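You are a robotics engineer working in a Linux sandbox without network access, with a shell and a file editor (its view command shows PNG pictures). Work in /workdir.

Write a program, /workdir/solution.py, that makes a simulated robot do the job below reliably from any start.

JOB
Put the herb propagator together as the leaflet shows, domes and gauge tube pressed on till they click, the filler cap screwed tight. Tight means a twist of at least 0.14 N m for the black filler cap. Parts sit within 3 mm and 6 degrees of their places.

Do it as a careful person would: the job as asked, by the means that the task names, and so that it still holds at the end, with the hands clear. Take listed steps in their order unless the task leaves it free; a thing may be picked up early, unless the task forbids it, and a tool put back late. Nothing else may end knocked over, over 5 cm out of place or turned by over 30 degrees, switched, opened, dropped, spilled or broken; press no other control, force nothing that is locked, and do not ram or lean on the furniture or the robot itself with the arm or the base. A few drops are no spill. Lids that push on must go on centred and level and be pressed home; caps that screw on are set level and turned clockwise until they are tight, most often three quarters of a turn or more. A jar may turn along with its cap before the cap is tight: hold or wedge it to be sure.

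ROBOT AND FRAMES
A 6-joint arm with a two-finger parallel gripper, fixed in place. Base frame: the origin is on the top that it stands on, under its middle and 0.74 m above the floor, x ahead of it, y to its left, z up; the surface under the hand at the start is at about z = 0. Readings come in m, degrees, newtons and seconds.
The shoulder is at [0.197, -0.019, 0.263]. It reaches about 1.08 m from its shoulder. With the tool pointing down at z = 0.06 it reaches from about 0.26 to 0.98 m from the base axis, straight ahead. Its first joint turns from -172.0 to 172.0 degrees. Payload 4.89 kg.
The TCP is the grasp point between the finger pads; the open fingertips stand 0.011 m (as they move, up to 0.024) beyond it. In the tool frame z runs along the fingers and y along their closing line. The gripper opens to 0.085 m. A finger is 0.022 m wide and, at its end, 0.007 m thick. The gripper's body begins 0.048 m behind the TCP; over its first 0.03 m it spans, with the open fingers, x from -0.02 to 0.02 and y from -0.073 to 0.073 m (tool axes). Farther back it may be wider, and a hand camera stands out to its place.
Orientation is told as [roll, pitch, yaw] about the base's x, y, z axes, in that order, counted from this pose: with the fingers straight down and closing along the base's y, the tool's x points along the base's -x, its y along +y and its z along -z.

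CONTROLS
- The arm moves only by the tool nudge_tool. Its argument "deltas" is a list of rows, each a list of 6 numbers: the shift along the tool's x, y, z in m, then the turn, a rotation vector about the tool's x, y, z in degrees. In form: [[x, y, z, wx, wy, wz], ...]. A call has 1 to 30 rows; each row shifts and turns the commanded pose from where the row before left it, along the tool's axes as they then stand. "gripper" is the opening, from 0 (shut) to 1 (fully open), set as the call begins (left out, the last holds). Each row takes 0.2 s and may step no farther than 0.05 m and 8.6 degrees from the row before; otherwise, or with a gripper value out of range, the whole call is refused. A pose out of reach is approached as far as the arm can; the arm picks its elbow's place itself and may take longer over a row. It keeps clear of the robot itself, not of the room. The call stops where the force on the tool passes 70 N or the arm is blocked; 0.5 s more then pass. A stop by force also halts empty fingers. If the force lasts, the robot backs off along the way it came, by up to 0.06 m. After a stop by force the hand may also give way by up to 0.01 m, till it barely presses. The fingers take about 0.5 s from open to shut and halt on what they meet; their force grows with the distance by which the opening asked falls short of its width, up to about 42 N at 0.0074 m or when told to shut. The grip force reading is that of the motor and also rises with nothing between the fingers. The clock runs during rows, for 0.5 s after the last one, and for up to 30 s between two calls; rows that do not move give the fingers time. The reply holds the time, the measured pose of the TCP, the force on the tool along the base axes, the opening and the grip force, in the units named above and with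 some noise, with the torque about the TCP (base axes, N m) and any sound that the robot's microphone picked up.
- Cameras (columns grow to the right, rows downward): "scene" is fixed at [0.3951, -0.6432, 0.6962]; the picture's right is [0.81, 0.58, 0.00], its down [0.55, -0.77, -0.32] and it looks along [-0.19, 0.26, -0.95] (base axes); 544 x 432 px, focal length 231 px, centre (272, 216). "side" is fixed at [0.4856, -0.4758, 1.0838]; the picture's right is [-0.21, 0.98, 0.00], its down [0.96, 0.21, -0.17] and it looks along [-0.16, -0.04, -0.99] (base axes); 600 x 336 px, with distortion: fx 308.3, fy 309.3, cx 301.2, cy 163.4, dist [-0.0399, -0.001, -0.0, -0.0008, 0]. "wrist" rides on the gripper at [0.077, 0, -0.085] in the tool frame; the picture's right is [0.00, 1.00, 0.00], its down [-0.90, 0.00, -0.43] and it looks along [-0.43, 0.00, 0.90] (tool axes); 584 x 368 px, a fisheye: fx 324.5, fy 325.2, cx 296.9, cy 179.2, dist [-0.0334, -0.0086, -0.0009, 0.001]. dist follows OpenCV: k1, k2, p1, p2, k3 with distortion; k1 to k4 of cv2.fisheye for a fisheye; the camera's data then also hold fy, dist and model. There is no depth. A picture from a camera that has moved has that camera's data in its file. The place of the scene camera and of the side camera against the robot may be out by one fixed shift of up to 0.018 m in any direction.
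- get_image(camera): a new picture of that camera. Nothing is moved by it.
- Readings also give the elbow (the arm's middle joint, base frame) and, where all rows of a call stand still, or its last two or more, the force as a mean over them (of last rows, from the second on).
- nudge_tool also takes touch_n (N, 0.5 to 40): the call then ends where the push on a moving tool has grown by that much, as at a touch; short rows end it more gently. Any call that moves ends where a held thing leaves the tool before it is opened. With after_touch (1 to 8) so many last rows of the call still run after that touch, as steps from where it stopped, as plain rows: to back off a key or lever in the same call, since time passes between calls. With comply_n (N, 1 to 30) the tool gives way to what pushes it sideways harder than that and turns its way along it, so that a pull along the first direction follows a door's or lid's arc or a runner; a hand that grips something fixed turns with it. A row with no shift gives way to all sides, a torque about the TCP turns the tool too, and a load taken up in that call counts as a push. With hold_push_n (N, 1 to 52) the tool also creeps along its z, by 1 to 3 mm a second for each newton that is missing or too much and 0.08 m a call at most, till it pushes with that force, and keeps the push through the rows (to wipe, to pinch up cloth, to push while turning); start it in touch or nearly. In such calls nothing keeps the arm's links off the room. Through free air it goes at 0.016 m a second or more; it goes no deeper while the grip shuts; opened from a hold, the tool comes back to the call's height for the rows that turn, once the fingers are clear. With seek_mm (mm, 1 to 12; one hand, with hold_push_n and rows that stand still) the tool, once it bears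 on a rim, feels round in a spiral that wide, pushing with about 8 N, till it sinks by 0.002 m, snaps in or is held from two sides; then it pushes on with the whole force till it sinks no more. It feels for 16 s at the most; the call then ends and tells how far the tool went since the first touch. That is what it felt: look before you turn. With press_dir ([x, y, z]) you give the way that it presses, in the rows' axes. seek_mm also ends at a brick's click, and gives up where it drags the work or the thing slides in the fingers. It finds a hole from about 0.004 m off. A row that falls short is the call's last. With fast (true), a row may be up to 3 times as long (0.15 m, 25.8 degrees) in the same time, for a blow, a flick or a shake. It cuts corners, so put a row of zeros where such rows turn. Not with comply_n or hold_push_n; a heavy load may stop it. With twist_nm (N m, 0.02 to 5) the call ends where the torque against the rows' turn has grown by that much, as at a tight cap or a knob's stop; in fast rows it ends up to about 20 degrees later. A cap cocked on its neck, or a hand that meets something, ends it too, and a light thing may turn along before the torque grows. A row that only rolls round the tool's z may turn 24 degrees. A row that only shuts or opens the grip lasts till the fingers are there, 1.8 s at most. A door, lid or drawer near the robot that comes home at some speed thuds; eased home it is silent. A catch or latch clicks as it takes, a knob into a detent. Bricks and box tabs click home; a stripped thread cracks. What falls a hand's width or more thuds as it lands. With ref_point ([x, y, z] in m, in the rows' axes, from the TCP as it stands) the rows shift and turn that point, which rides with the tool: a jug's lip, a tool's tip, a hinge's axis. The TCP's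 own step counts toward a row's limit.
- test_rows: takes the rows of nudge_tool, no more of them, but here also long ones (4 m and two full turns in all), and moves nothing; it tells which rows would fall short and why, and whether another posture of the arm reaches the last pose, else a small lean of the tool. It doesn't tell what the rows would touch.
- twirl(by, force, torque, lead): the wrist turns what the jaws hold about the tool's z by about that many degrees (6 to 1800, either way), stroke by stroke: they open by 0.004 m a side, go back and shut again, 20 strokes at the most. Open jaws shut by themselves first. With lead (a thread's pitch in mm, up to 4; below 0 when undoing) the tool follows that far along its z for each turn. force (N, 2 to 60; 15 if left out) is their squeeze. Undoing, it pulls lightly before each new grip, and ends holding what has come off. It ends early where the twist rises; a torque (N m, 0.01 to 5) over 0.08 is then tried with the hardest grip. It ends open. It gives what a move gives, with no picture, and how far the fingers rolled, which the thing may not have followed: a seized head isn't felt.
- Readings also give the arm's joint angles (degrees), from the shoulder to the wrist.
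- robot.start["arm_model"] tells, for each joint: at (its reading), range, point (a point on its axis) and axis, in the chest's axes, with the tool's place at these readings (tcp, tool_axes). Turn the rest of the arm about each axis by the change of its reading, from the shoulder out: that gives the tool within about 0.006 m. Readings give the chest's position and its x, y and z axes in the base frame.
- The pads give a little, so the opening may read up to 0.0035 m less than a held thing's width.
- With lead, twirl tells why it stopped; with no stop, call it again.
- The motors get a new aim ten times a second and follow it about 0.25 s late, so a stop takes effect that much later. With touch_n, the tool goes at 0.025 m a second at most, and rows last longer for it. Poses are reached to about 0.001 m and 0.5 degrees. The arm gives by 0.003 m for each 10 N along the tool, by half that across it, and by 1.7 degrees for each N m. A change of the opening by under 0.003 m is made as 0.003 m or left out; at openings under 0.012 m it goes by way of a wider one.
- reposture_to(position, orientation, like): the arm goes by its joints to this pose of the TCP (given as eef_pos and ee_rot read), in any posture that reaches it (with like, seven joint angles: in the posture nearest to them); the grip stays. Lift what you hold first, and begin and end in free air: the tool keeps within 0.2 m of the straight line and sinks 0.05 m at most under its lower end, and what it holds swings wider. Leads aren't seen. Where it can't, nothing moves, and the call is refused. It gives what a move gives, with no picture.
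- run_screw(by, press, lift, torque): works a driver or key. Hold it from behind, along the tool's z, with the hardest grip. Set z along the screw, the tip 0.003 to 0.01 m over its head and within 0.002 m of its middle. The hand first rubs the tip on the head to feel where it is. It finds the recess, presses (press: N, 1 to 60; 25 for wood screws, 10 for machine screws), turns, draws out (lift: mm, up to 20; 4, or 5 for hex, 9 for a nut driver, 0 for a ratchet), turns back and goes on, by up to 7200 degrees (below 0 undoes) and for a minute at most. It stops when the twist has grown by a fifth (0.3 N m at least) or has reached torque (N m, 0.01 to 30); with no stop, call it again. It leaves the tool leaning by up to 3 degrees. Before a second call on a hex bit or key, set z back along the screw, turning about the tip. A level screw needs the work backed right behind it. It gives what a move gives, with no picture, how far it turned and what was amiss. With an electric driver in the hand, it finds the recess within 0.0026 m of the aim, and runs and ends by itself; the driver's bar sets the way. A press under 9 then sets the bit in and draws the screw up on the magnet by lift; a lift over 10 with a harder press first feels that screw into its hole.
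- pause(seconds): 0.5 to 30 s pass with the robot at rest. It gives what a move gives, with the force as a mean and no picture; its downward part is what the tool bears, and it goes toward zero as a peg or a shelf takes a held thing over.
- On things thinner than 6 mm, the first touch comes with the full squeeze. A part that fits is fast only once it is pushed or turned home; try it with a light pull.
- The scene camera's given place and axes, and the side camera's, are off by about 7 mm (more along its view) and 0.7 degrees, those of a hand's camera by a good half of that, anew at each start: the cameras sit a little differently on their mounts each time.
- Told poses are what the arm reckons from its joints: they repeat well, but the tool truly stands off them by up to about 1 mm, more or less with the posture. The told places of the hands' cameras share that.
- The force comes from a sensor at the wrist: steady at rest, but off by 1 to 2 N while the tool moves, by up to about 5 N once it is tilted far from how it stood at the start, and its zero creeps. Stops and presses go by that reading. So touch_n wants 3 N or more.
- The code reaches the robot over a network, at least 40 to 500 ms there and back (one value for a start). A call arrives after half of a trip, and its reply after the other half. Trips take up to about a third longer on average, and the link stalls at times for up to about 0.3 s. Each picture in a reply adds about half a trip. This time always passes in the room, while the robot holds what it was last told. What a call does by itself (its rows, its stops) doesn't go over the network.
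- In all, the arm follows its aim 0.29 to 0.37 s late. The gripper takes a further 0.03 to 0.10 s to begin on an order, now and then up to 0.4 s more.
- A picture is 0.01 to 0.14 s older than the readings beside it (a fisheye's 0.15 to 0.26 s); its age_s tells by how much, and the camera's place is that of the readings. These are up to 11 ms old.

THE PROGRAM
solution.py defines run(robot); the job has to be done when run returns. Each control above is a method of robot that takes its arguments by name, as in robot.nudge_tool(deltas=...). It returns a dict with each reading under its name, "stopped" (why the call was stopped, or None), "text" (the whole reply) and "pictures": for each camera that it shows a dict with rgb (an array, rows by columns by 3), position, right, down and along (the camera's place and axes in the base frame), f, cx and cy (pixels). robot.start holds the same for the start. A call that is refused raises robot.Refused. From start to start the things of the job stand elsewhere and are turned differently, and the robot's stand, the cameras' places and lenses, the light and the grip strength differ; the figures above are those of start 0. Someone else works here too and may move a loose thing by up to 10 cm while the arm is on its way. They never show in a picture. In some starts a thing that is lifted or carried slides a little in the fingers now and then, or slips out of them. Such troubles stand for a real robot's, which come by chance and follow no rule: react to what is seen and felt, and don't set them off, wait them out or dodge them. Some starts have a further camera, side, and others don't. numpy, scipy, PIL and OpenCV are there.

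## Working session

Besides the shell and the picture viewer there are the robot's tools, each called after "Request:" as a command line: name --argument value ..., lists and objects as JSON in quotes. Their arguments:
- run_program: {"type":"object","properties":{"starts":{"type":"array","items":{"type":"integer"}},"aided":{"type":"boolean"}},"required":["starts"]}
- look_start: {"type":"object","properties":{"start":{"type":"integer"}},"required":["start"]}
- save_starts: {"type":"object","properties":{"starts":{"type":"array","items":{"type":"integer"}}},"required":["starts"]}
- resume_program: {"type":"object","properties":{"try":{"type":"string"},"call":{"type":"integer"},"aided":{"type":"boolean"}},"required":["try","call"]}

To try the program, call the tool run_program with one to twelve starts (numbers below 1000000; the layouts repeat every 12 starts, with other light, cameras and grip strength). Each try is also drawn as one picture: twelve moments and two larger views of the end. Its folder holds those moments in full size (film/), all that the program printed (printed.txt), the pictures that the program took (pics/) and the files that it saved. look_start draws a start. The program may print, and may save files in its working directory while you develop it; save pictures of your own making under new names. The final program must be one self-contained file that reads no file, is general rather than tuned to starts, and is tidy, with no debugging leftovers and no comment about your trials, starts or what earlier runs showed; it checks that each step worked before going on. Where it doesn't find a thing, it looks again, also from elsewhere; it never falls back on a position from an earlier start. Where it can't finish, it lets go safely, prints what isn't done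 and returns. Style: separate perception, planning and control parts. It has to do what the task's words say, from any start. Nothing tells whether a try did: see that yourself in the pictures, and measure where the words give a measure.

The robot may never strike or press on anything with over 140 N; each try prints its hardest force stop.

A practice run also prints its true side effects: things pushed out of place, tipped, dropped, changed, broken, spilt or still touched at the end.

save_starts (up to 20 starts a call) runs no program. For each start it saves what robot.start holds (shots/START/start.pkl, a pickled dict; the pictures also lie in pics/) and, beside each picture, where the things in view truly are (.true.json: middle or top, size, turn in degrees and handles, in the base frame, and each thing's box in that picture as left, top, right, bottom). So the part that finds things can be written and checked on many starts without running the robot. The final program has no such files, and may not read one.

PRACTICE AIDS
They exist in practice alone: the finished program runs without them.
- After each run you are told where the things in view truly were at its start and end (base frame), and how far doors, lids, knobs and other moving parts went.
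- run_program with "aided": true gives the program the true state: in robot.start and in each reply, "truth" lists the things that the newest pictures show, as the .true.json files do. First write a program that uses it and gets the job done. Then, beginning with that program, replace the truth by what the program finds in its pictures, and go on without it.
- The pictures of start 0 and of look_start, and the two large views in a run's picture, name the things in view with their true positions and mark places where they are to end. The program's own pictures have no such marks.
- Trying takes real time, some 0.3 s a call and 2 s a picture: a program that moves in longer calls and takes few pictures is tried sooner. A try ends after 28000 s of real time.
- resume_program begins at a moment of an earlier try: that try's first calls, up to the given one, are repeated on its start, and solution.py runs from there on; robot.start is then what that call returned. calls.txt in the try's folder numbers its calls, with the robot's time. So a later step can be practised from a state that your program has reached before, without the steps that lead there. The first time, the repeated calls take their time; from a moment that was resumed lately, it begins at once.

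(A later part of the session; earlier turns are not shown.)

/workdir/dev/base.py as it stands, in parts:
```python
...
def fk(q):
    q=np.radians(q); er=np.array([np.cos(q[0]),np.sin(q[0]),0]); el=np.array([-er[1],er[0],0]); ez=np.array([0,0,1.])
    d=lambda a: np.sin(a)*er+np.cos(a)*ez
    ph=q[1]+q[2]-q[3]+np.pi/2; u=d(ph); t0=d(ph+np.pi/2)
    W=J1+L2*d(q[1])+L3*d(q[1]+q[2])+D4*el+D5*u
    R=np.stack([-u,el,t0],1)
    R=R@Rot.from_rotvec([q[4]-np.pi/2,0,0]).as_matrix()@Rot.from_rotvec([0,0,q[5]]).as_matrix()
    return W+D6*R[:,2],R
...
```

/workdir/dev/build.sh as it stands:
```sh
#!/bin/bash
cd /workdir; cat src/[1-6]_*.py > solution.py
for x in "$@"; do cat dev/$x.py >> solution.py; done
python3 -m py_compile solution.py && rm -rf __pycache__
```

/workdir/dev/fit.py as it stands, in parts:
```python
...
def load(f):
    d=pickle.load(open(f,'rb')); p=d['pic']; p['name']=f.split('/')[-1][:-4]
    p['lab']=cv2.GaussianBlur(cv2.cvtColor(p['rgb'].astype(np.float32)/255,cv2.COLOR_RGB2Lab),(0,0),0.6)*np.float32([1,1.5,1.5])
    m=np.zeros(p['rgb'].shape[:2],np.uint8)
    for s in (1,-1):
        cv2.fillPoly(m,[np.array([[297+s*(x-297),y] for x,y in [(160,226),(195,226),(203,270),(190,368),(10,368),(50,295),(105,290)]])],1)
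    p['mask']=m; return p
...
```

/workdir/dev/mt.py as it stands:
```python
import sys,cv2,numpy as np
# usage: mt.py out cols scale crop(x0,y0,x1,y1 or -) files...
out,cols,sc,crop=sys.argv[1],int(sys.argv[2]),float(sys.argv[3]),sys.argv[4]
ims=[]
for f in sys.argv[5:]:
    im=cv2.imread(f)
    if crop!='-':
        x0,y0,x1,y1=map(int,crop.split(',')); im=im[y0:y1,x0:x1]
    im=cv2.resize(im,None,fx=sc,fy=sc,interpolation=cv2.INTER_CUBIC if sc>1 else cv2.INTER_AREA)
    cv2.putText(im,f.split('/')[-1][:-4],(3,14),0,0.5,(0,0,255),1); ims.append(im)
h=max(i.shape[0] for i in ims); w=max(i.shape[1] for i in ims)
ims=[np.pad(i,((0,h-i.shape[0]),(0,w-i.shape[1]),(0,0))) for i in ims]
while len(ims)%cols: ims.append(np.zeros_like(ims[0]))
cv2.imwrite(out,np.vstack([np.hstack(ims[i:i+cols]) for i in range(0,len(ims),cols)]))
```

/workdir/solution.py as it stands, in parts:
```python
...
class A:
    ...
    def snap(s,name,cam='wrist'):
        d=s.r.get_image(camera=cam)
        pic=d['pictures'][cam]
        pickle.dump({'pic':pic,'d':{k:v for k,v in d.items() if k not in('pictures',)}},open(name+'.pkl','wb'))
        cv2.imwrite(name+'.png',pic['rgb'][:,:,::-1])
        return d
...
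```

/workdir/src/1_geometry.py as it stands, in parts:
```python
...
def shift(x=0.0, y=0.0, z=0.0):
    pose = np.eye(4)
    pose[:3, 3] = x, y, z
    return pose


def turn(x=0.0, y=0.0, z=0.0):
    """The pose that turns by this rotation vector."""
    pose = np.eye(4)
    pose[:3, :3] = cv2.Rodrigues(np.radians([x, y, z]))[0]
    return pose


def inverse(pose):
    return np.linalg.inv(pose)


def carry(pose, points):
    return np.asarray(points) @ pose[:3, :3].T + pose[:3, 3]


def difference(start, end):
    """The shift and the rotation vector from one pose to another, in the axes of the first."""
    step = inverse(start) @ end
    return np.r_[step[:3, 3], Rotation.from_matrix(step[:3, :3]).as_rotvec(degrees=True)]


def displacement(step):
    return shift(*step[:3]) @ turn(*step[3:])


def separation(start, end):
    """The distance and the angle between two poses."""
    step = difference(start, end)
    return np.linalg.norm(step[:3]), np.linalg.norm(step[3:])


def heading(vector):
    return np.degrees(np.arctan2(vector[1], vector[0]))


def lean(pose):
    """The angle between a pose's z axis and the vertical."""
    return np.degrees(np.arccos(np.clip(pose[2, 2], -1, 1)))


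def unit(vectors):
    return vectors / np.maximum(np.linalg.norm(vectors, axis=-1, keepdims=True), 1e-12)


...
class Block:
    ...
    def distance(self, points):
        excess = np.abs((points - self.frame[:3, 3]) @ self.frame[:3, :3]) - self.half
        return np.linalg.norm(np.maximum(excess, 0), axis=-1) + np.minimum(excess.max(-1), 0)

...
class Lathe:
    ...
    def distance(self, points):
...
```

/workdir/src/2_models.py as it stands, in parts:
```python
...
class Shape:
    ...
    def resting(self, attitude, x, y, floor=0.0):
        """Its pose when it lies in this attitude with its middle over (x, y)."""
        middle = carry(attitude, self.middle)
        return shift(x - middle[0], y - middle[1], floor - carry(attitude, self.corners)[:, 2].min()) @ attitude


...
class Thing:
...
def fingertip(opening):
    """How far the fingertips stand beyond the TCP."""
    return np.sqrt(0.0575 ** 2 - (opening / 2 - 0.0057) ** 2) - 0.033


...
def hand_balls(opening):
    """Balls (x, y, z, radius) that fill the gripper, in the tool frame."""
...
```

View /workdir/dev/b.png

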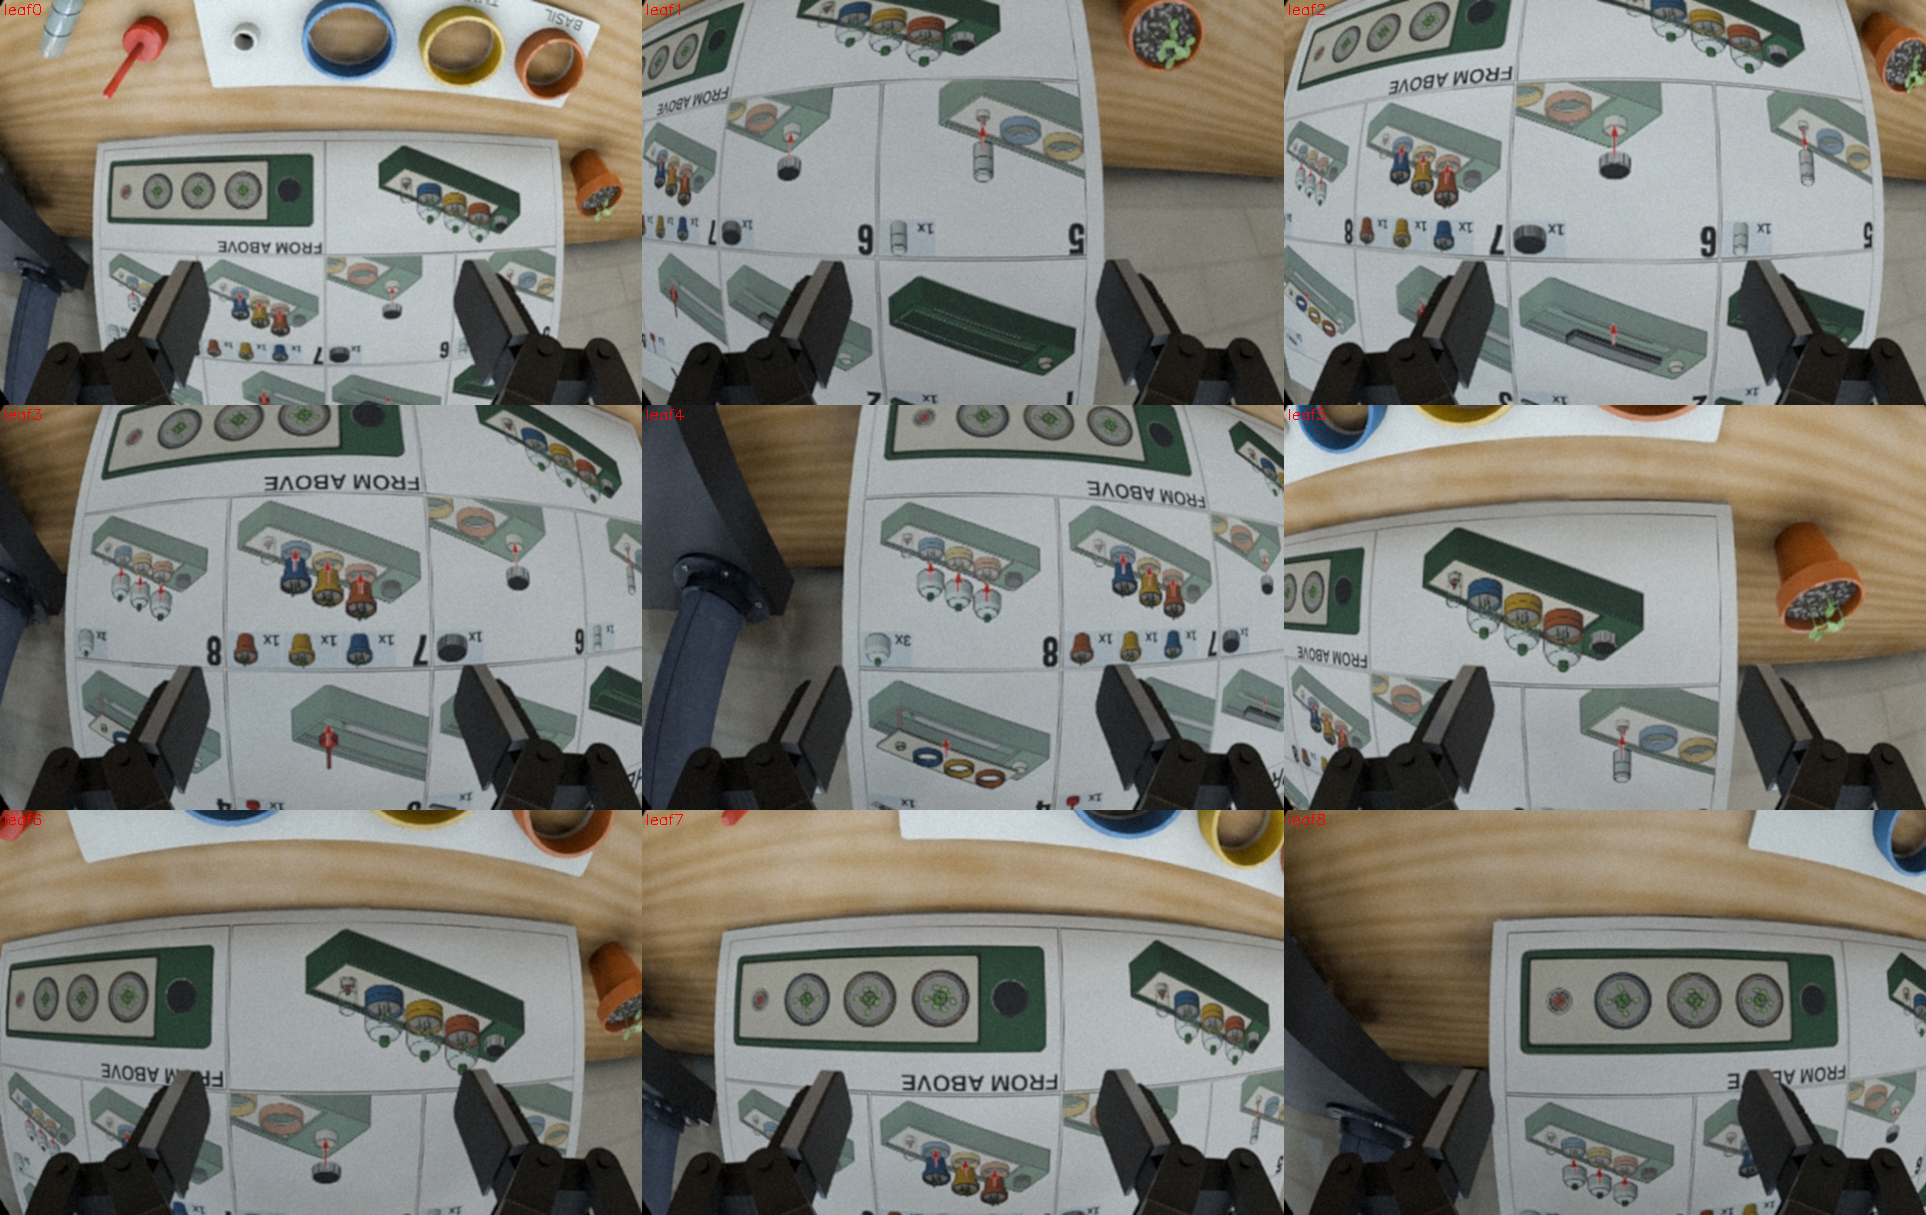

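```bash
cd /workdir; cat > src/4_planning.py <<'E'


# ======================================================================================================
# Planning
# ======================================================================================================

FIRST_JOINT = np.array([0.06, 0, 0.263])
UPPER_ARM, FOREARM, SIDE_STEP, WRIST_LINK, HAND_LENGTH = 0.425, 0.392, 0.134, 0.1, 0.242
JOINT_RANGE = np.array([(-166, -90, 16, -60, -165, -171), (166, 105, 159, 265, 165, 171)])
LINK_BALLS = [np.array([(0, 0.138, z, 0.062) for z in np.linspace(0, UPPER_ARM, 9)]),
              np.array([(0, 0.007, z, 0.052) for z in np.linspace(0.06, FOREARM, 9)] + [(0, 0.007, 0, 0.07)]),
              np.array([(0, y, 0, 0.056) for y in (-0.14, -0.09, -0.045)]
                       + [(0, 0, z, 0.056) for z in (-0.02, 0.04, 0.1, 0.12)])]
ROW_LENGTH, ROW_ANGLE = 0.045, 8.0
APPROACH = 0.08                     # how far the hand stands back from a part to look at it
TRAVEL_HEIGHT = 0.085               # hand and load pass over anything that stands loose on the top


def link_frames(joints):
    """The poses of the upper arm, the forearm, the wrist and the tool."""
    base, shoulder, elbow, pitch, sway, roll = joints
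    upper = shift(*FIRST_JOINT) @ turn(z=base) @ turn(y=shoulder)
    fore = upper @ shift(z=UPPER_ARM) @ turn(y=elbow)
    wrist = fore @ shift(y=SIDE_STEP, z=FOREARM) @ turn(y=90 - pitch)
    tool = wrist @ shift(z=WRIST_LINK) @ turn(y=90) @ turn(x=sway - 90) @ turn(z=roll) @ shift(z=HAND_LENGTH)
    return upper, fore, wrist, tool


def solve_joints(tool):
    """The joint angles, with the elbow up, that bring the tool to a pose; None if there are none."""
    wrist = carry(tool, (0, 0, -HAND_LENGTH)) - FIRST_JOINT
    if np.hypot(*wrist[:2]) < SIDE_STEP + 0.02:
        return None
    base = heading(wrist) - np.degrees(np.arcsin(SIDE_STEP / np.hypot(*wrist[:2])))
    across, _, fingers = (turn(z=-base) @ tool)[:3, :3].T
    link = unit(np.array([-fingers[2], 0, fingers[0]]))
    out, _, up = carry(turn(z=-base), wrist) - WRIST_LINK * link
    cosine = (out ** 2 + up ** 2 - UPPER_ARM ** 2 - FOREARM ** 2) / (2 * UPPER_ARM * FOREARM)
    if abs(cosine) > 1:
        return None
    elbow = np.degrees(np.arccos(cosine))
    shoulder = heading((up, out)) - heading((UPPER_ARM + FOREARM * cosine, FOREARM * np.sqrt(1 - cosine ** 2)))
    pitch = shoulder + elbow + heading(link[::2])
    roll = heading((-across @ link, across @ np.cross(link, fingers)))
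    joints = np.array([(base + 180) % 360 - 180, shoulder, elbow, pitch, np.degrees(np.arccos(fingers[1])), roll])
    return joints if (joints >= JOINT_RANGE[0]).all() and (joints <= JOINT_RANGE[1]).all() else None


def placed(pose, balls):
    return np.column_stack([carry(pose, balls[:, :3]), balls[:, 3]])


def least_gap(balls, obstacles):
    return min((thing.distance(balls[:, :3], 0.09) - balls[:, 3]).min() for thing in obstacles)


def robot_gap(tools, opening, obstacles):
    """The least room round the hand and the arm over these poses of the tool; below 0 if one is out of reach."""
    hand, arm, own = [], [], 1.0
    for tool in tools:
        joints = solve_joints(tool)
        if joints is None:
            return -1.0
        upper, fore, wrist = (placed(frame, balls) for frame, balls in zip(link_frames(joints), LINK_BALLS))
        body = placed(tool, WRIST_BALLS)
        own = min(own, (np.linalg.norm(body[:, None, :3] - upper[:, :3], axis=2) - body[:, 3:] - upper[:, 3]).min())
        hand += [placed(tool, hand_balls(round(opening, 3))), body]
        arm += [upper[3:], fore, wrist]
    balls = np.concatenate(hand + arm)
    return min(own, least_gap(balls, obstacles), (balls[:, 2] - balls[:, 3]).min())


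@dataclass
class Load:
    """A thing in the fingers."""
    thing: Thing
    in_tool: np.ndarray

    def gap(self, tools, obstacles):
        points = np.concatenate([carry(tool @ self.in_tool, self.thing.shape.surface) for tool in tools])
        return least_gap(np.column_stack([points, np.zeros(len(points))]), obstacles)


def straight_line(start, end, length=ROW_LENGTH, angle=ROW_ANGLE):
    """Poses, a row apart, from one pose (left out) to another."""
    step, (distance, swing) = difference(start, end), separation(start, end)
    count = 1 + int(max(distance / length, swing / angle))
    return [start @ displacement(step * index / count) for index in range(1, count + 1)]


def joint_line(start, end):
    """Poses, a row apart, along which all joints turn evenly; None if an end is out of reach."""
    first, last = solve_joints(start), solve_joints(end)
    if first is None or last is None:
        return None
    poses, share = [start], 0.0
    while share < 1:
        step = 1 - share
        while True:
            pose = link_frames(first + (share + step) * (last - first))[-1]
            excess = max(np.divide(separation(poses[-1], pose), (ROW_LENGTH, ROW_ANGLE)))
            if excess <= 1 and step * abs(last - first).max() < 12:
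                break
            step /= max(1.03 * excess, 1.1)
        poses.append(pose)
        share += step + 1e-9
    return poses[1:]


def plan_route(start, end, opening, obstacles, load=None):
    """The lowest way between two poses that keeps well clear of everything: legs of poses, or None."""
    def gap(poses):
        return min(robot_gap(poses, opening, obstacles), load.gap(poses, obstacles) if load else 1.0)

    def raised(pose, height, pull):
        lowest = carry(pose, hand_balls(round(opening, 3))[:, :3])[:, 2].min()
        if load:
            lowest = min(lowest, carry(pose @ load.in_tool, load.thing.shape.corners)[:, 2].min())
        outward = pose[:2, 3] - FIRST_JOINT[:2]
        return shift(*pull * (0.55 * unit(outward) - outward), max(0.0, height - lowest)) @ pose

    near_ends = min(0.012, 0.7 * gap([start]), 0.7 * gap([end]))
    for height, pull in product(TRAVEL_HEIGHT + np.array([0, 0.025, 0.05, 0.08, 0.12, 0.17, 0.25, 0.33]), (0, 0.25, 0.6)):
        first, last = raised(start, height, pull), raised(end, height, pull)
        middle = joint_line(first, last)
        if middle is None or gap([first] + middle) < 0.012:
            continue
        rise, fall = straight_line(start, first, 0.03), straight_line(last, end, 0.03)
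        if gap(rise + fall) >= near_ends:
            return [rise, middle, fall]
    return None


@dataclass(eq=False)
class Grip:
    pose: np.ndarray                # of the tool, in the part's frame
    width: float


def grips(frame, width, depth, tilts):
    """Grips that close along a frame's y, lean about it and reach a depth past its origin (millimetres)."""
    reach = shift(z=depth * MM - fingertip(width * MM))
    return [Grip(frame @ TOOL_DOWN @ turn(y=tilt) @ reach, width * MM) for tilt in tilts]


LEANS = (0, 10, -10, 20, -20, 30, -30, 45, -45, 60, -60, 90, -90)
GRIPS = {
    WICK: grips(shift(z=18.5 * MM), 34, 9, LEANS[:7]),
    FLOAT: grips(shift(z=56 * MM), 6, 9, LEANS),
    DECK: [grip for side in (90, -90) for grip in grips(shift(7.5 * MM, 0, 19 * MM) @ turn(z=side), 29, 12, [0])],
    TUBE: grips(shift(z=30 * MM), 24.6, 4, LEANS[5:]) + grips(shift(z=50 * MM), 24.6, 16, LEANS[:1])
    + grips(shift(z=24 * MM) @ turn(x=90), 50, 3, [0]),
    CAP: grips(shift(z=11 * MM), 35.6, 6, LEANS[:5]) + grips(shift(z=11 * MM), 35.6, 1, LEANS[5:]),
    DOME: grips(shift(z=57 * MM), 14, 4.5, LEANS[:3]) + grips(shift(z=58 * MM), 14, 2, LEANS[3:]),
    **{shape: grips(shift(z=46.5 * MM), 56, 4, LEANS) for shape in POTS.values()},
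}
REACHING_ROOM, RELEASE_ROOM = 0.018, 0.009          # how much wider than the part the fingers open


def standing_back(tool):
    return tool @ shift(z=-APPROACH)


def rate_holds(part, pose, grip, room, obstacles):
    """The ways (cost, tool) in which the hand can hold a part that stands at a pose, the cheapest first."""
    rated = []
    for likeness in part.shape.likenesses:
        tool = pose @ likeness @ grip.pose
        slant, joints = lean(tool @ TOOL_DOWN), solve_joints(tool)
        if slant > 62 or joints is None:
            continue
        poses = [tool, tool @ shift(z=-0.025), standing_back(tool)]
        gap = min(robot_gap(poses, min(grip.width + room, FULL_OPENING), obstacles),
                  robot_gap(poses[:1], grip.width, obstacles))
        if gap > 0.0008:
            rated.append((slant / 20 + 0.004 / min(gap, 0.02) + (joints[5] / 200) ** 2, tool))
    return sorted(rated, key=lambda hold: hold[0])


def nearest_likeness(shape, goal, pose):
    """Of all poses in which the shape looks as it does at the goal, the one nearest to a pose."""
    relative = inverse(goal) @ pose
    angle = heading((relative[0, 0] + relative[1, 1], relative[1, 0] - relative[0, 1]))
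    if shape.spin:
        angle = round(angle * shape.spin / 360) * 360 / shape.spin
    return goal @ turn(z=angle)
E
cat > dev/t.py <<'E'
exec(open('dev/lib.py').read())
import importlib.util; sys.path.insert(0,'dev'); import base
rng=np.random.default_rng(0); bad=0
for i in range(300):
    q=np.array([rng.uniform(-160,160),rng.uniform(0,60),rng.uniform(30,120),0,rng.uniform(40,140),rng.uniform(-170,170)]); q[3]=q[1]+q[2]+rng.uniform(-50,50)
    T=link_frames(q)[-1]; p,R=base.fk(q)
    assert np.allclose(T[:3,3],p) and np.allclose(T[:3,:3],R)
    s=solve_joints(T)
    if s is None or abs(s-q).max()>1e-6: bad+=1; print(q,s)
print(bad)
E
python3 dev/t.py | tail
```

```text
0
```

```bash
cd /workdir; cat > src/5_control.py <<'E'


# ======================================================================================================
# Control
# ======================================================================================================

class Arm:
    """Moves the hand and keeps the latest readings. The aim is the pose that the arm was last told."""

    def __init__(self, robot):
        self.robot = robot
        self.note(robot.start)
        self.aim = self.pose

    def note(self, reply):
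        roll, pitch, yaw = reply["ee_rot"]
        self.pose = shift(*reply["eef_pos"]) @ turn(z=yaw) @ turn(y=pitch) @ turn(x=roll) @ TOOL_DOWN
        self.width, self.force = reply["width"], np.array(reply["contact_force"])
        self.reply = reply

    def rows(self, poses):
        return [difference(start, end).tolist() for start, end in zip([self.aim] + poses, poses)]

    def send(self, poses, **options):
        """Runs through poses that lie a row apart. Returns why it was stopped, or None."""
        for first in range(0, len(poses), 30):
            batch = poses[first:first + 30]
            self.note(self.robot.nudge_tool(deltas=self.rows(batch), **options))
            distance, angle = separation(self.pose, batch[-1])
            on_course = not self.reply["stopped"] and distance < 0.004 and angle < 2
            self.aim = batch[-1] if on_course else self.pose
            if not on_course:
                return self.reply["stopped"] or "fell short"
        return None
E
cat > dev/debug.py <<'E'


# ---- debugging
import pickle, time
np.set_printoptions(precision=4, suppress=True, linewidth=200)
def fmt(p):
    return '(%.1f %.1f %.1f | h%.2f lean%.2f)' % (*(p[:3, 3] * 1000), heading(p[:3, 0]), min(lean(p), 180 - lean(p)))
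E
cat > dev/mech.py <<'E'
def run(robot):
    arm = Arm(robot)
    def snap(n):
        pic = robot.get_image(camera='wrist')['pictures']['wrist']
        pickle.dump({'pic': pic, 'tool': arm.pose, 'width': arm.width}, open(n + '.pkl', 'wb'))
    def say(n, full=False):
        print(n, fmt(arm.pose), 'aim-meas', (difference(arm.pose, arm.aim) * [1e3, 1e3, 1e3, 1, 1, 1]).round(2), 'F', arm.force, 'w %.4f' % arm.width, arm.reply['finger_force'], arm.reply['stopped'])
        if full: print('   TEXT:', arm.reply['text'].replace('\n', ' | '))
    def truth(n):
        for t in robot.get_image(camera='wrist')['truth']:
            if any(k in t['name'] for k in n.split()): print('    T', t['name'], t['centre'], t['yaw'], t['tilt'])
    def line(p, **k): return arm.send(straight_line(arm.aim, p) + [p], **k)
    def grip(w): arm.send([arm.aim] * 3, gripper=float(np.clip(w / .085, 0, 1)))
    T = lambda n, s, x, y, h=0: Thing(n, s, shift(x * MM, y * MM) @ turn(z=h))
    tr, dk, wk, fl = T('trough', TROUGH, 259.7, -521.7, 91.22), T('deck', DECK, 140.65, -518.4, 90.09), T('wick', WICK, 54.5, -845.5, -61.3), T('float', FLOAT, 200.6, -294.1)
    tu = Thing('tube', TUBE, TUBE.resting(turn(z=66.4) @ turn(y=90), .5245, -.4066))
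    po, do = T('pot', POTS[ORANGE], 368.3, -583.5), T('dome', DOME, 436.8, -391.4)
    lf = Thing('leaflet', LEAFLET, shift(-.048, -.51) @ turn(z=6) @ shift(.0965))
    rest = [T('p', POTS[BLUE], 418, -852), T('p', POTS[YELLOW], 168, -860), T('d', DOME, 185, -171), T('d', DOME, 293, -247)]
    things = [STAND, lf, tr, dk, wk, fl, tu, po, do] + rest
    def travel(p, w, load=None):
        legs = plan_route(arm.aim, p, w, [t for t in things if not load or t is not load.thing], load)
        print('route', [len(l) for l in legs], arm.send([q for l in legs for q in l + l[-1:]], **({} if load else {'gripper': w / .085})))
    def transfer(part, goal, hover):
        obs = [t for t in things if t is not part]
        opts = []
        for g in GRIPS[part.shape]:
            a = rate_holds(part, part.pose, g, REACHING_ROOM, obs)
            b = a and rate_holds(part, goal, g, RELEASE_ROOM, obs)
            if a and b: opts.append((a[0][0] + 2 * b[0][0], g, a[0][1], b[0][1]))
        c, g, pick, place = min(opts, key=lambda o: o[0])
        print('==', part.name, len(opts), c, fmt(pick), fmt(place))
        travel(standing_back(pick), g.width + REACHING_ROOM); say('pre'); snap(part.name + '_pre')
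        line(pick, touch_n=8); say('at', part is wk)
        grip(g.width - .008); say('gripped', part is wk); snap(part.name + '_grip')
        load = Load(part, inverse(pick) @ part.pose)
        line(standing_back(pick)); say('lifted')
        travel(shift(z=hover) @ place, g.width, load); say('hover'); snap(part.name + '_hover')
        line(shift(z=.012) @ place); say('near'); snap(part.name + '_near')
        line(shift(z=-.005) @ place, touch_n=5); say('touch', True); print('   height over seat', (arm.pose[2, 3] - place[2, 3]) * 1000)
        arm.send([arm.aim] * 3); say('still'); 
        part.pose = goal
        return g, place
    def release(part, g):
        grip(g.width + RELEASE_ROOM); say('open')
        a = arm.aim; line(standing_back(a)); say('back'); snap(part.name + '_done'); truth(part.name + ' trough')
    g, p = transfer(wk, tr.pose @ shift(z=.0055), .075); release(wk, g)
    g, p = transfer(fl, tr.pose @ shift(.135, 0, .0055), .075); release(fl, g)
    g, p = transfer(dk, tr.pose @ shift(.0285, 0, .05), .045); release(dk, g)
    g, p = transfer(tu, dk.pose @ shift(.1065, 0, .0056) @ shift(z=.008), .035)
E
dev/build.sh debug mech; cat > dev/fake.py <<'E'
# runs solution.py against a kinematic stand-in, to catch slips of the pen
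import sys,pickle; src=open('/workdir/solution.py').read(); exec(compile(src,'solution.py','exec'))
import os; os.makedirs('/tmp/fake',exist_ok=True); S=pickle.load(open('shots/7/start.pkl','rb')); os.chdir('/tmp/fake')
class Fake:
    start=S
    def __init__(s): s.p=Arm(s).pose; s.w=.085
    def nudge_tool(s,deltas,gripper=None,**k):
        assert 1<=len(deltas)<=30
        for r in deltas:
            assert np.linalg.norm(r[:3])<=.05 and np.linalg.norm(r[3:])<=8.6,r
            s.p=s.p@displacement(r)
        if gripper is not None: s.w=gripper*.085
        return dict(S,eef_pos=list(s.p[:3,3]),ee_rot=list(Rotation.from_matrix((s.p@TOOL_DOWN)[:3,:3]).as_euler('xyz',degrees=True)),width=s.w,text='')
    def get_image(s,camera): return dict(S,truth=[])
t=time.time(); run(Fake()); print(time.time()-t)
E
python3 dev/fake.py | grep -E '==|route|Error|line|^[0-9]'
```

```text
Traceback (most recent call last):
  File "/workdir/dev/fake.py", line 15, in <module>
    t=time.time(); run(Fake()); print(time.time()-t)
                   ~~~^^^^^^^^
  File "solution.py", line 965, in run
  File "solution.py", line 949, in transfer
ValueError: min() iterable argument is empty
```

```bash
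cd /workdir; cat > dev/t.py <<'E'
exec(open('dev/lib.py').read())
T = lambda n, s, x, y, h=0: Thing(n, s, shift(x * MM, y * MM) @ turn(z=h))
tr,wk=T('trough', TROUGH, 259.7, -521.7, 91.22),T('wick', WICK, 54.5, -845.5, -61.3)
lf = Thing('leaflet', LEAFLET, shift(-.048, -.51) @ turn(z=6) @ shift(.0965))
for g in GRIPS[WICK]:
  for l in WICK.likenesses:
    a=wk.pose@l@g.pose; b=tr.pose@shift(z=.0055)@l@g.pose
    print(round(lean(g.pose@TOOL_DOWN)),solve_joints(a),'%.4f %.4f | %.4f %.4f'%(robot_gap([a],.052,[lf]),robot_gap([a],.052,[tr]),robot_gap([b],.043,[tr]),robot_gap([b],.034,[tr])))
print(hand_balls(.043)[::6]*1000, fingertip(.043),fingertip(.034))
E
python3 dev/t.py
```

```text
0 [-99.4915  64.2743  51.8489 116.1231  90.     -38.1915] -0.0378 0.0121 | -1.0000 -1.0000
0 [-99.4915  64.2743  51.8489 116.1231  90.     141.8085] -0.0378 0.0121 | 0.0004 0.0014
10 [-97.6834  70.8464  36.5814  99.3483  95.9123 -35.9655] 0.0016 0.0104 | -1.0000 -1.0000
10 [-101.4683   60.3328   63.0567  131.0633   83.5689  140.2635] -0.0574 0.0104 | -0.0002 -0.0004
10 [-101.4683   60.3328   63.0567  131.0633   83.5689  -39.7365] -0.0574 0.0104 | -1.0000 -1.0000
10 [-97.6834  70.8464  36.5814  99.3483  95.9123 144.0345] 0.0016 0.0104 | -0.0002 -0.0004
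20 None -1.0000 -1.0000 | -1.0000 -1.0000
20 [-103.5658   58.3718   71.7217  145.1684   76.701   139.5017] -0.0526 0.0090 | -0.0030 -0.0035
20 [-103.5658   58.3718   71.7217  145.1684   76.701   -40.4983] -0.0526 0.0090 | -1.0000 -1.0000
20 None -1.0000 -1.0000 | -0.0030 -0.0035
30 None -1.0000 -1.0000 | -1.0000 -1.0000
30 [-105.7152   58.252    78.2216  158.8846   69.5172  139.6846] -0.0796 0.0078 | -0.0068 -0.0074
30 [-105.7152   58.252    78.2216  158.8846   69.5172  -40.3154] -0.0796 0.0078 | -1.0000 -1.0000
30 None -1.0000 -1.0000 | -0.0068 -0.0074
[[ -7.     -25.5     18.2866   4.    ]
 [ -7.     -25.5     10.7866   4.    ]
 [ -7.     -25.5      3.2866   4.    ]
 [ -7.     -25.5     -4.2134   4.    ]
 [ -7.     -25.5    -11.7134   4.    ]
 [-10.     -22.5     21.2866   1.    ]
 [-10.     -28.5     21.2866   1.    ]
 [ -6.     -29.5      8.2866   5.    ]
 [ -6.     -30.1667   0.9533   5.    ]
 [ -6.     -30.8333  -6.38     5.    ]
 [ -6.     -31.5    -13.7134   5.    ]
 [ -7.     -29.     -22.2134   7.    ]
 [ -7.     -35.     -24.38     7.    ]
 [ -7.     -41.     -26.5467   7.    ]
 [ -7.     -47.     -28.7134   7.    ]
 [ -7.     -47.     -28.7134   8.    ]
 [ -7.     -49.4611 -36.6354   8.    ]
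 [ -7.     -51.9223 -44.5575   8.    ]
 [ -7.     -54.3834 -52.4796   8.    ]
 [ -7.     -56.8446 -60.4016   8.    ]
 [ -7.     -59.3057 -68.3237   8.    ]
 [ -7.     -61.7669 -76.2457   8.    ]
 [-13.     -29.     -22.2134   7.    ]
 [-13.     -26.7429 -30.1115   7.    ]
 [-13.     -24.4857 -38.0096   7.    ]
 [-13.     -22.2286 -45.9076   7.    ]
 [-13.     -19.9714 -53.8057   7.    ]
 [-13.     -17.7143 -61.7038   7.    ]
 [-13.     -15.4571 -69.6019   7.    ]
 [-13.     -13.2    -77.5      7.    ]] 0.022286616825412643 0.023378719389500147
```

```bash
cd /workdir; python3 - <<'E'
import re
p='src/4_planning.py'; s=open(p).read()
s=s.replace('''[np.array([(0, 0.138, z, 0.062) for z in np.linspace(0, UPPER_ARM, 9)]),
              np.array([(0, 0.007, z, 0.052) for z in np.linspace(0.06, FOREARM, 9)] + [(0, 0.007, 0, 0.07)]),
              np.array([(0, y, 0, 0.056) for y in (-0.14, -0.09, -0.045)]
                       + [(0, 0, z, 0.056) for z in (-0.02, 0.04, 0.1, 0.12)])]''','''[np.array([(0, 0.138, z, 0.062) for z in np.linspace(0, UPPER_ARM, 9)]),
              np.array([(0, 0.007, z, 0.048) for z in np.linspace(0.06, FOREARM, 10)] + [(0, 0.02, 0, 0.07)]),
              np.array([(0, y, 0, 0.05) for y in (-0.147, -0.11, -0.075, -0.04)]
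                       + [(0, 0, z, 0.05) for z in (-0.01, 0.03, 0.07, 0.11)])]''')
s=s.replace('''    width: float


def grips(frame, width, depth, tilts):''','''    width: float
    cost: float                     # how much less sure it is than the best one


def grips(frame, width, depth, tilts, cost=0.0):''')
s=s.replace("@ reach, width * MM) for tilt in tilts]","@ reach, width * MM, cost) for tilt in tilts]")
s=s.replace("    WICK: grips(shift(z=18.5 * MM), 34, 9, LEANS[:7]),","""    WICK: [grip for x, depth in product((0, 30, -30, 60, -60), (8, 5))
           for grip in grips(shift(x * MM, 0, 18.5 * MM), 34, depth, LEANS[:5], abs(x) / 60 + (8 - depth) / 3)],""")
s=s.replace("0.018, 0.009 ","0.018, 0.007 ")
s=s.replace("rated.append((slant / 20","rated.append((grip.cost + slant / 20")
open(p,'w').write(s)
E
dev/build.sh debug mech; python3 dev/fake.py | grep -E '==|route|Error|line|^[0-9]'
```

```text
== wick 6 8.366454738550004 (83.3 -898.1 33.9 | h118.70 lean0.00) (261.0 -581.7 39.4 | h91.22 lean0.00)
route [1, 12, 1] None
route [1, 10, 1] None
== float 11 0.7993178992622535 (200.6 -294.1 71.4 | h90.00 lean0.00) (256.8 -386.7 76.9 | h91.22 lean0.00)
route [1, 7, 1] None
route [1, 3, 1] None
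== deck 2 1.5530900905674951 (140.6 -510.9 30.8 | h-179.91 lean0.00) (258.9 -485.7 80.8 | h-178.78 lean0.00)
route [1, 12, 1] None
route [1, 3, 1] None
== tube 5 9.268039367383604 (530.5 -392.8 29.7 | h66.40 lean30.00) (261.7 -403.5 103.7 | h106.22 lean60.00)
route [1, 16, 1] None
route [3, 14, 2] None
3.354410409927368
```

```bash
cd /workdir; sed -i 's|grip.cost + slant / 20 +|grip.cost + (slant / 25) ** 2 + slant / 50 +|' src/4_planning.py; sed -i 's/a\[0\]\[0\] + 2 \* b\[0\]\[0\]/a[0][0] + 1.2 * b[0][0]/' dev/mech.py; dev/build.sh debug mech; python3 dev/fake.py | grep -E '==|Error|line|^[0-9]'
```

```text
== wick 6 5.6002771056068195 (83.3 -898.1 33.9 | h118.70 lean0.00) (261.0 -581.7 39.4 | h91.22 lean0.00)
== float 11 0.5596070998994974 (200.6 -294.1 71.4 | h90.00 lean0.00) (256.8 -386.7 76.9 | h91.22 lean0.00)
== deck 2 1.2528465176264432 (140.6 -510.9 30.8 | h-179.91 lean0.00) (258.9 -485.7 80.8 | h-178.78 lean0.00)
== tube 5 11.438994410934326 (532.2 -389.0 26.5 | h66.40 lean45.00) (260.8 -400.4 107.8 | h106.22 lean45.00)
3.343123435974121
```

Request:
run_program --starts '[7]' --aided true

```text
start 7: the program ran to its end; ended at 115 s after 60 calls; force stops 0; side effects: gr gauge is still touched; picture: runs/007_start7/film.png
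truly, at the start (base frame, m): green herb trough middle [0.259, -0.523, 0.035], turned 91.0 degrees; felt wick bar middle [0.053, -0.847, 0.009], turned -61.0 degrees; red float middle [0.2, -0.296, 0.034], turned -106.0 degrees; cream pot deck middle [0.14, -0.52, 0.01], turned 90.0 degrees; orange basil pot middle [0.368, -0.585, 0.033], turned 84.0 degrees; yellow thyme pot middle [0.168, -0.86, 0.033], turned 111.0 degrees; blue mint pot middle [0.418, -0.852, 0.033], turned -3.0 degrees; clear dome middle [0.293, -0.247, 0.031], turned -136.0 degrees; clear dome middle [0.185, -0.171, 0.031], turned 118.0 degrees; clear dome middle [0.437, -0.393, 0.031], turned -146.0 degrees; clear gauge tube middle [0.524, -0.408, 0.013], turned -104.0 degrees; black filler cap middle [0.109, -0.306, 0.008], turned 169.0 degrees; herb propagator leaflet middle [-0.048, -0.51, 0.133], turned 96.0 degrees
truly, at the end (base frame, m): green herb trough middle [0.259, -0.523, 0.035], turned 91.0 degrees; felt wick bar middle [0.26, -0.523, 0.015], turned -89.0 degrees; red float middle [0.257, -0.388, 0.04], turned -105.0 degrees; cream pot deck middle [0.153, -0.499, 0.01], turned 90.0 degrees; orange basil pot middle [0.368, -0.585, 0.033], turned 84.0 degrees; yellow thyme pot middle [0.168, -0.86, 0.033], turned 111.0 degrees; blue mint pot middle [0.418, -0.852, 0.033], turned -3.0 degrees; clear dome middle [0.293, -0.247, 0.031], turned -136.0 degrees; clear dome middle [0.185, -0.171, 0.031], turned 118.0 degrees; clear dome middle [0.437, -0.393, 0.031], turned -146.0 degrees; clear gauge tube middle [0.257, -0.387, 0.082], turned -69.0 degrees; black filler cap middle [0.109, -0.306, 0.008], turned 169.0 degrees; herb propagator leaflet middle [-0.051, -0.511, 0.133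], turned 95.0 degrees
0209 | finger_force: 0.1 | joint angles: [-82.6, 26.5, 0.0, 119.6, 145.8, 89.8, -83.7] | elbow: [0.0911, -0.1869, 0.6431] | joints allow a turn about the tool's z of: [250.0, -90.0] | chest position: [0.0002, 0.0001, 0.2629] | chest axes: [[1.0, 0.0, 0.0], [0.0, 1.0, 0.0], [0.0, 0.0, 1.0]]
   height over seat -5.622618735852014
still (259.2 -485.5 75.3 | h-178.90 lean0.36) aim-meas [ 0.27 -0.2  -0.52  0.3   0.2  -0.12] F [ 0.  -0.3  0.4] w 0.0209 0.1 None
open (259.3 -485.5 75.3 | h-178.90 lean0.36) aim-meas [ 0.37 -0.2  -0.52  0.3   0.2  -0.12] F [-0.1 -0.1  0.5] w 0.0360 0.1 None
back (259.1 -485.4 155.9 | h-178.90 lean0.36) aim-meas [ 0.17 -0.31  0.08  0.3   0.2  -0.12] F [ 0.2  0.2 -0.3] w 0.0360 0.1 None
    T green herb trough [0.259, -0.523, 0.035] 91.0 0
    T cream pot deck [0.153, -0.499, 0.01] 90.0 0
== tube 5 11.438994410934326 (532.2 -389.0 26.5 | h66.40 lean45.00) (260.8 -400.4 107.8 | h106.22 lean45.00)
route [1, 17, 1] None
pre (554.6 -337.0 83.3 | h66.60 lean44.90) aim-meas [ 0.12  0.28  0.17 -0.06 -0.1   0.14] F [0.1 0.2 1. ] w 0.0428 0.0 None
at (531.8 -388.4 26.5 | h66.70 lean44.80) aim-meas [-0.29  0.6   0.24  0.01 -0.2   0.21] F [0.3 0.6 0.9] w 0.0428 0.1 None
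gripped (531.8 -388.2 26.4 | h66.70 lean44.80) aim-meas [-0.49  0.68  0.3   0.01 -0.2   0.21] F [0.3 0.5 0.9] w 0.0248 34.7 None
lifted (554.9 -337.1 83.1 | h66.70 lean44.80) aim-meas [-0.04 -0.03  0.05  0.01 -0.2   0.21] F [ 0.2 -0.1  0.5] w 0.0248 34.6 None
route [3, 15, 2] None
hover (260.6 -400.0 142.6 | h106.20 lean44.90) aim-meas [-0.15  0.08 -0.47  0.11  0.1  -0.01] F [ 1.2 -0.9  0.2] w 0.0248 34.6 None
near (260.6 -400.1 119.9 | h106.20 lean44.90) aim-meas [-0.29  0.11 -0.18  0.11  0.1  -0.01] F [ 1.1 -1.   0.6] w 0.0248 34.6 None
touch (260.6 -400.1 102.6 | h106.20 lean44.90) aim-meas [-0.08  0.11 -0.4   0.11  0.1  -0.01] F [ 1.  -0.9  0.8] w 0.0248 34.4 None
   TEXT: t: 113.1 | eef_pos: [0.2606, -0.4001, 0.1026] | ee_rot: [0.1, 44.9, -73.8] | contact_force: [1.0, -0.9, 0.8] | ft_torque: [0.01, 0.11, 0.18] | width: 0.0248 | finger_force: 34.4 | joint angles: [-78.8, 35.0, 0.0, 97.9, 88.0, 93.5, -3.6] | elbow: [0.114, -0.2379, 0.6112] | joints allow a turn about the tool's z of: [170.0, -170.0] | chest position: [0.0002, 0.0001, 0.2629] | chest axes: [[1.0, 0.0, 0.0], [0.0, 1.0, 0.0], [0.0, 0.0, 1.0]]
   height over seat -5.2269612029592905
still (260.6 -400.1 102.6 | h106.20 lean44.90) aim-meas [-0.08  0.11 -0.4   0.11  0.1  -0.01] F [ 1.2 -1.2  0.7] w 0.0248 33.9 None
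```

```bash
cd /workdir; cut -c1-260 runs/007_start7/printed.txt | head -48
cat > dev/pk.py <<'E'
import sys,pickle,cv2,glob,os
for f in glob.glob(sys.argv[1]+'/*.pkl'):
    d=pickle.load(open(f,'rb'))
    if isinstance(d,dict) and 'pic' in d and not os.path.exists(f[:-4]+'.png'): cv2.imwrite(f[:-4]+'.png',d['pic']['rgb'][:,:,::-1])
E
python3 dev/pk.py runs/007_start7; cd runs/007_start7; python3 ../../dev/mt.py ../../dev/a.png 4 0.85 - {wick,float,deck}_{pre,grip,near,done}.png tube_{pre,grip,hover,near}.png
```

```text
== wick 6 5.6002771056068195 (83.3 -898.1 33.9 | h118.70 lean0.00) (261.0 -581.7 39.4 | h91.22 lean0.00)
route [1, 12, 1] None
pre (82.9 -897.9 114.3 | h118.80 lean0.32) aim-meas [-0.4   0.25  0.42 -0.3  -0.1   0.1 ] F [0.1 0.1 0.2] w 0.0520 0.0 None
at (83.1 -897.8 34.0 | h118.70 lean0.32) aim-meas [-0.39  0.03  0.12 -0.3  -0.1   0.  ] F [-0.6  0.   0. ] w 0.0520 0.1 None
   TEXT: t: 9.9 | eef_pos: [0.0831, -0.8978, 0.034] | ee_rot: [-0.3, 0.1, -61.3] | contact_force: [-0.6, 0.0, 0.0] | ft_torque: [0.01, -0.05, 0.0] | width: 0.052 | finger_force: 0.1 | joint angles: [-97.0, 74.3, 0.0, 30.7, 105.1, 90.3, -35.8] | elbow: [0.017, 
gripped (83.3 -897.8 34.7 | h118.70 lean0.32) aim-meas [-0.3  -0.14  0.82 -0.3  -0.1   0.  ] F [0.2 0.3 2.8] w 0.0320 25.7 None
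   TEXT: t: 11.8 | eef_pos: [0.0833, -0.8978, 0.0347] | ee_rot: [-0.3, 0.1, -61.3] | contact_force: [0.2, 0.3, 2.8] | mean force: [-0.06, 0.27, 2.14] | ft_torque: [0.01, 0.07, -0.01] | width: 0.032 | finger_force: 25.7 | joint angles: [-97.0, 74.3, 0.0, 30.8, 
lifted (82.8 -898.0 114.1 | h118.70 lean0.30) aim-meas [-0.36  0.39  0.22 -0.3  -0.    0.  ] F [ 0.2 -0.1 -0.8] w 0.0320 25.6 None
route [1, 10, 1] None
hover (261.2 -581.8 114.5 | h91.10 lean0.10) aim-meas [ 0.12 -0.22  0.12 -0.    0.1  -0.12] F [-0.1 -0.3  0.2] w 0.0320 25.6 None
near (261.0 -581.7 51.7 | h91.10 lean0.10) aim-meas [ 0.01 -0.02  0.32 -0.    0.1  -0.12] F [ 0.  -0.3  0. ] w 0.0320 25.4 None
touch (261.0 -581.9 41.1 | h91.10 lean0.00) aim-meas [ 0.  0.  0. -0. -0. -0.] F [0.2 0.3 1.5] w 0.0320 25.7 stopped in row 2: the force on the tool changed by as much as was asked; the commanded pose now lies on the row's line, as far along as the tool got
   TEXT: t: 23.1 | eef_pos: [0.261, -0.5819, 0.0411] | ee_rot: [0.0, 0.0, -88.9] | contact_force: [0.2, 0.3, 1.5] | ft_torque: [-0.05, 0.02, 0.01] | width: 0.032 | finger_force: 25.7 | joint angles: [-83.5, 38.5, 0.0, 104.4, 142.9, 90.0, 5.4] | elbow: [0.0969,
   height over seat 1.7212806104998577
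still (261.0 -581.8 41.1 | h91.10 lean0.00) aim-meas [-0.1 -0.   0.  -0.  -0.  -0. ] F [-0.2  0.   1.2] w 0.0320 25.5 None
open (261.0 -581.8 41.1 | h91.10 lean0.00) aim-meas [-0.1 -0.   0.  -0.  -0.  -0. ] F [-0.2  0.3  0.6] w 0.0412 0.1 None
back (260.9 -581.6 120.5 | h91.10 lean0.00) aim-meas [-0.3   0.09 -0.6  -0.   -0.   -0.  ] F [-0.2 -0.1  0.3] w 0.0412 0.1 None
    T green herb trough [0.259, -0.523, 0.035] 91.0 0
    T felt wick bar [0.26, -0.523, 0.015] -89.0 0
== float 11 0.5596070998994974 (200.6 -294.1 71.4 | h90.00 lean0.00) (256.8 -386.7 76.9 | h91.22 lean0.00)
route [1, 7, 1] None
pre (200.5 -294.2 151.5 | h90.20 lean0.22) aim-meas [0.1  0.1  0.06 0.1  0.2  0.2 ] F [ 0.3 -0.1  0.4] w 0.0239 0.1 None
at (200.1 -293.7 71.3 | h90.20 lean0.22) aim-meas [-0.4   0.5  -0.13  0.1   0.2   0.2 ] F [ 0.  -0.4  0.6] w 0.0239 0.1 None
gripped (200.1 -293.6 71.3 | h90.20 lean0.22) aim-meas [-0.5   0.5  -0.13  0.1   0.2   0.2 ] F [-0.1 -0.3  0.5] w 0.0059 41.9 None
lifted (200.4 -294.1 151.5 | h90.20 lean0.22) aim-meas [-0.    0.2   0.06  0.1   0.2   0.2 ] F [ 0.1  0.2 -0.1] w 0.0059 41.9 None
route [1, 3, 1] None
hover (257.5 -386.6 152.1 | h91.10 lean0.30) aim-meas [-0.12 -0.68  0.16  0.   -0.3  -0.12] F [-0.3  0.6  0.3] w 0.0059 41.6 None
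near (256.7 -386.4 89.0 | h91.10 lean0.30) aim-meas [-0.33  0.12  0.06  0.   -0.3  -0.12] F [ 0.1 -0.1  0.6] w 0.0059 42.3 None
touch (256.7 -386.6 77.1 | h91.10 lean0.30) aim-meas [ 0.  0. -0. -0.  0.  0.] F [-0.1  0.5  1.2] w 0.0059 41.8 stopped in row 2: the force on the tool changed by as much as was asked; the commanded pose now lies on the row's line, as far along as the tool got
   TEXT: t: 52.5 | eef_pos: [0.2567, -0.3866, 0.0771] | ee_rot: [0.0, 0.3, -88.9] | contact_force: [-0.1, 0.5, 1.2] | ft_torque: [-0.07, 0.02, 0.01] | width: 0.0059 | finger_force: 41.8 | joint angles: [-81.1, 18.1, 0.0, 134.3, 152.0, 89.9, 7.8] | elbow: [0.08
   height over seat 0.16342628603269183
still (256.7 -386.7 77.1 | h91.10 lean0.30) aim-meas [ 0.1  0.   0.  -0.   0.   0. ] F [0.  0.2 0.7] w 0.0059 41.9 None
open (256.7 -386.7 77.1 | h91.10 lean0.30) aim-meas [ 0.1  0.   0.  -0.   0.   0. ] F [0.1 0.3 0.2] w 0.0128 0.0 None
back (256.7 -387.2 156.9 | h91.10 lean0.30) aim-meas [ 0.18  0.01 -0.2  -0.    0.    0.  ] F [-0.1  0.3 -0.2] w 0.0128 0.0 None
    T green herb trough [0.259, -0.523, 0.035] 91.0 0
    T red float [0.257, -0.388, 0.04] -105.0 0
== deck 2 1.2528465176264432 (140.6 -510.9 30.8 | h-179.91 lean0.00) (258.9 -485.7 80.8 | h-178.78 lean0.00)
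route [1, 12, 1] None
pre (140.8 -511.3 110.1 | h-179.80 lean0.32) aim-meas [ 0.16  0.4  -0.72  0.3  -0.1   0.11] F [0.  0.5 0.1] w 0.0468 0.0 None
at (140.4 -512.6 39.9 | h-179.80 lean0.22) aim-meas [ 0.  0.  0.  0.  0. -0.] F [0.  0.6 2.4] w 0.0468 0.1 stopped in row 3: the force on the tool changed by as much as was asked; the commanded pose now lies on the row's line, as far along as the tool got
gripped (140.5 -512.9 42.6 | h-179.80 lean0.00) aim-meas [ 0.1  0.3  2.7  0.1  0.2 -0. ] F [ 0.4 -0.1  7. ] w 0.0209 0.4 None
lifted (141.2 -510.9 110.3 | h-179.80 lean0.00) aim-meas [ 0.56  0.   -0.52  0.   -0.    0.11] F [-0.3 -0.3 -0.2] w 0.0209 0.1 None
route [1, 3, 1] None
hover (259.2 -485.7 125.5 | h-178.90 lean0.36) aim-meas [ 0.27 -0.   -0.32  0.3   0.2  -0.12] F [-0.4  0.  -0.3] w 0.0209 0.1 None
near (259.4 -486.0 92.4 | h-178.90 lean0.36) aim-meas [ 0.46  0.3  -0.42  0.3   0.2  -0.12] F [0.1 0.3 0.1] w 0.0209 0.1 None
touch (259.2 -485.4 75.2 | h-178.90 lean0.36) aim-meas [ 0.27 -0.3  -0.63  0.3   0.2  -0.12] F [ 0.  -0.2  0.4] w 0.0209 0.1 None
   TEXT: t: 80.2 | eef_pos: [0.2592, -0.4854, 0.0752] | ee_rot: [0.3, -0.2, 1.1] | contact_force: [0.0, -0.2, 0.4] | ft_torque: [0.05, 0.03, 0.01] | width: 0.0209 | finger_force: 0.1 | joint angles: [-82.6, 26.5, 0.0, 119.6, 145.8, 89.8, -83.7] | elbow: [0.091
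   height over seat -5.622618735852014
```

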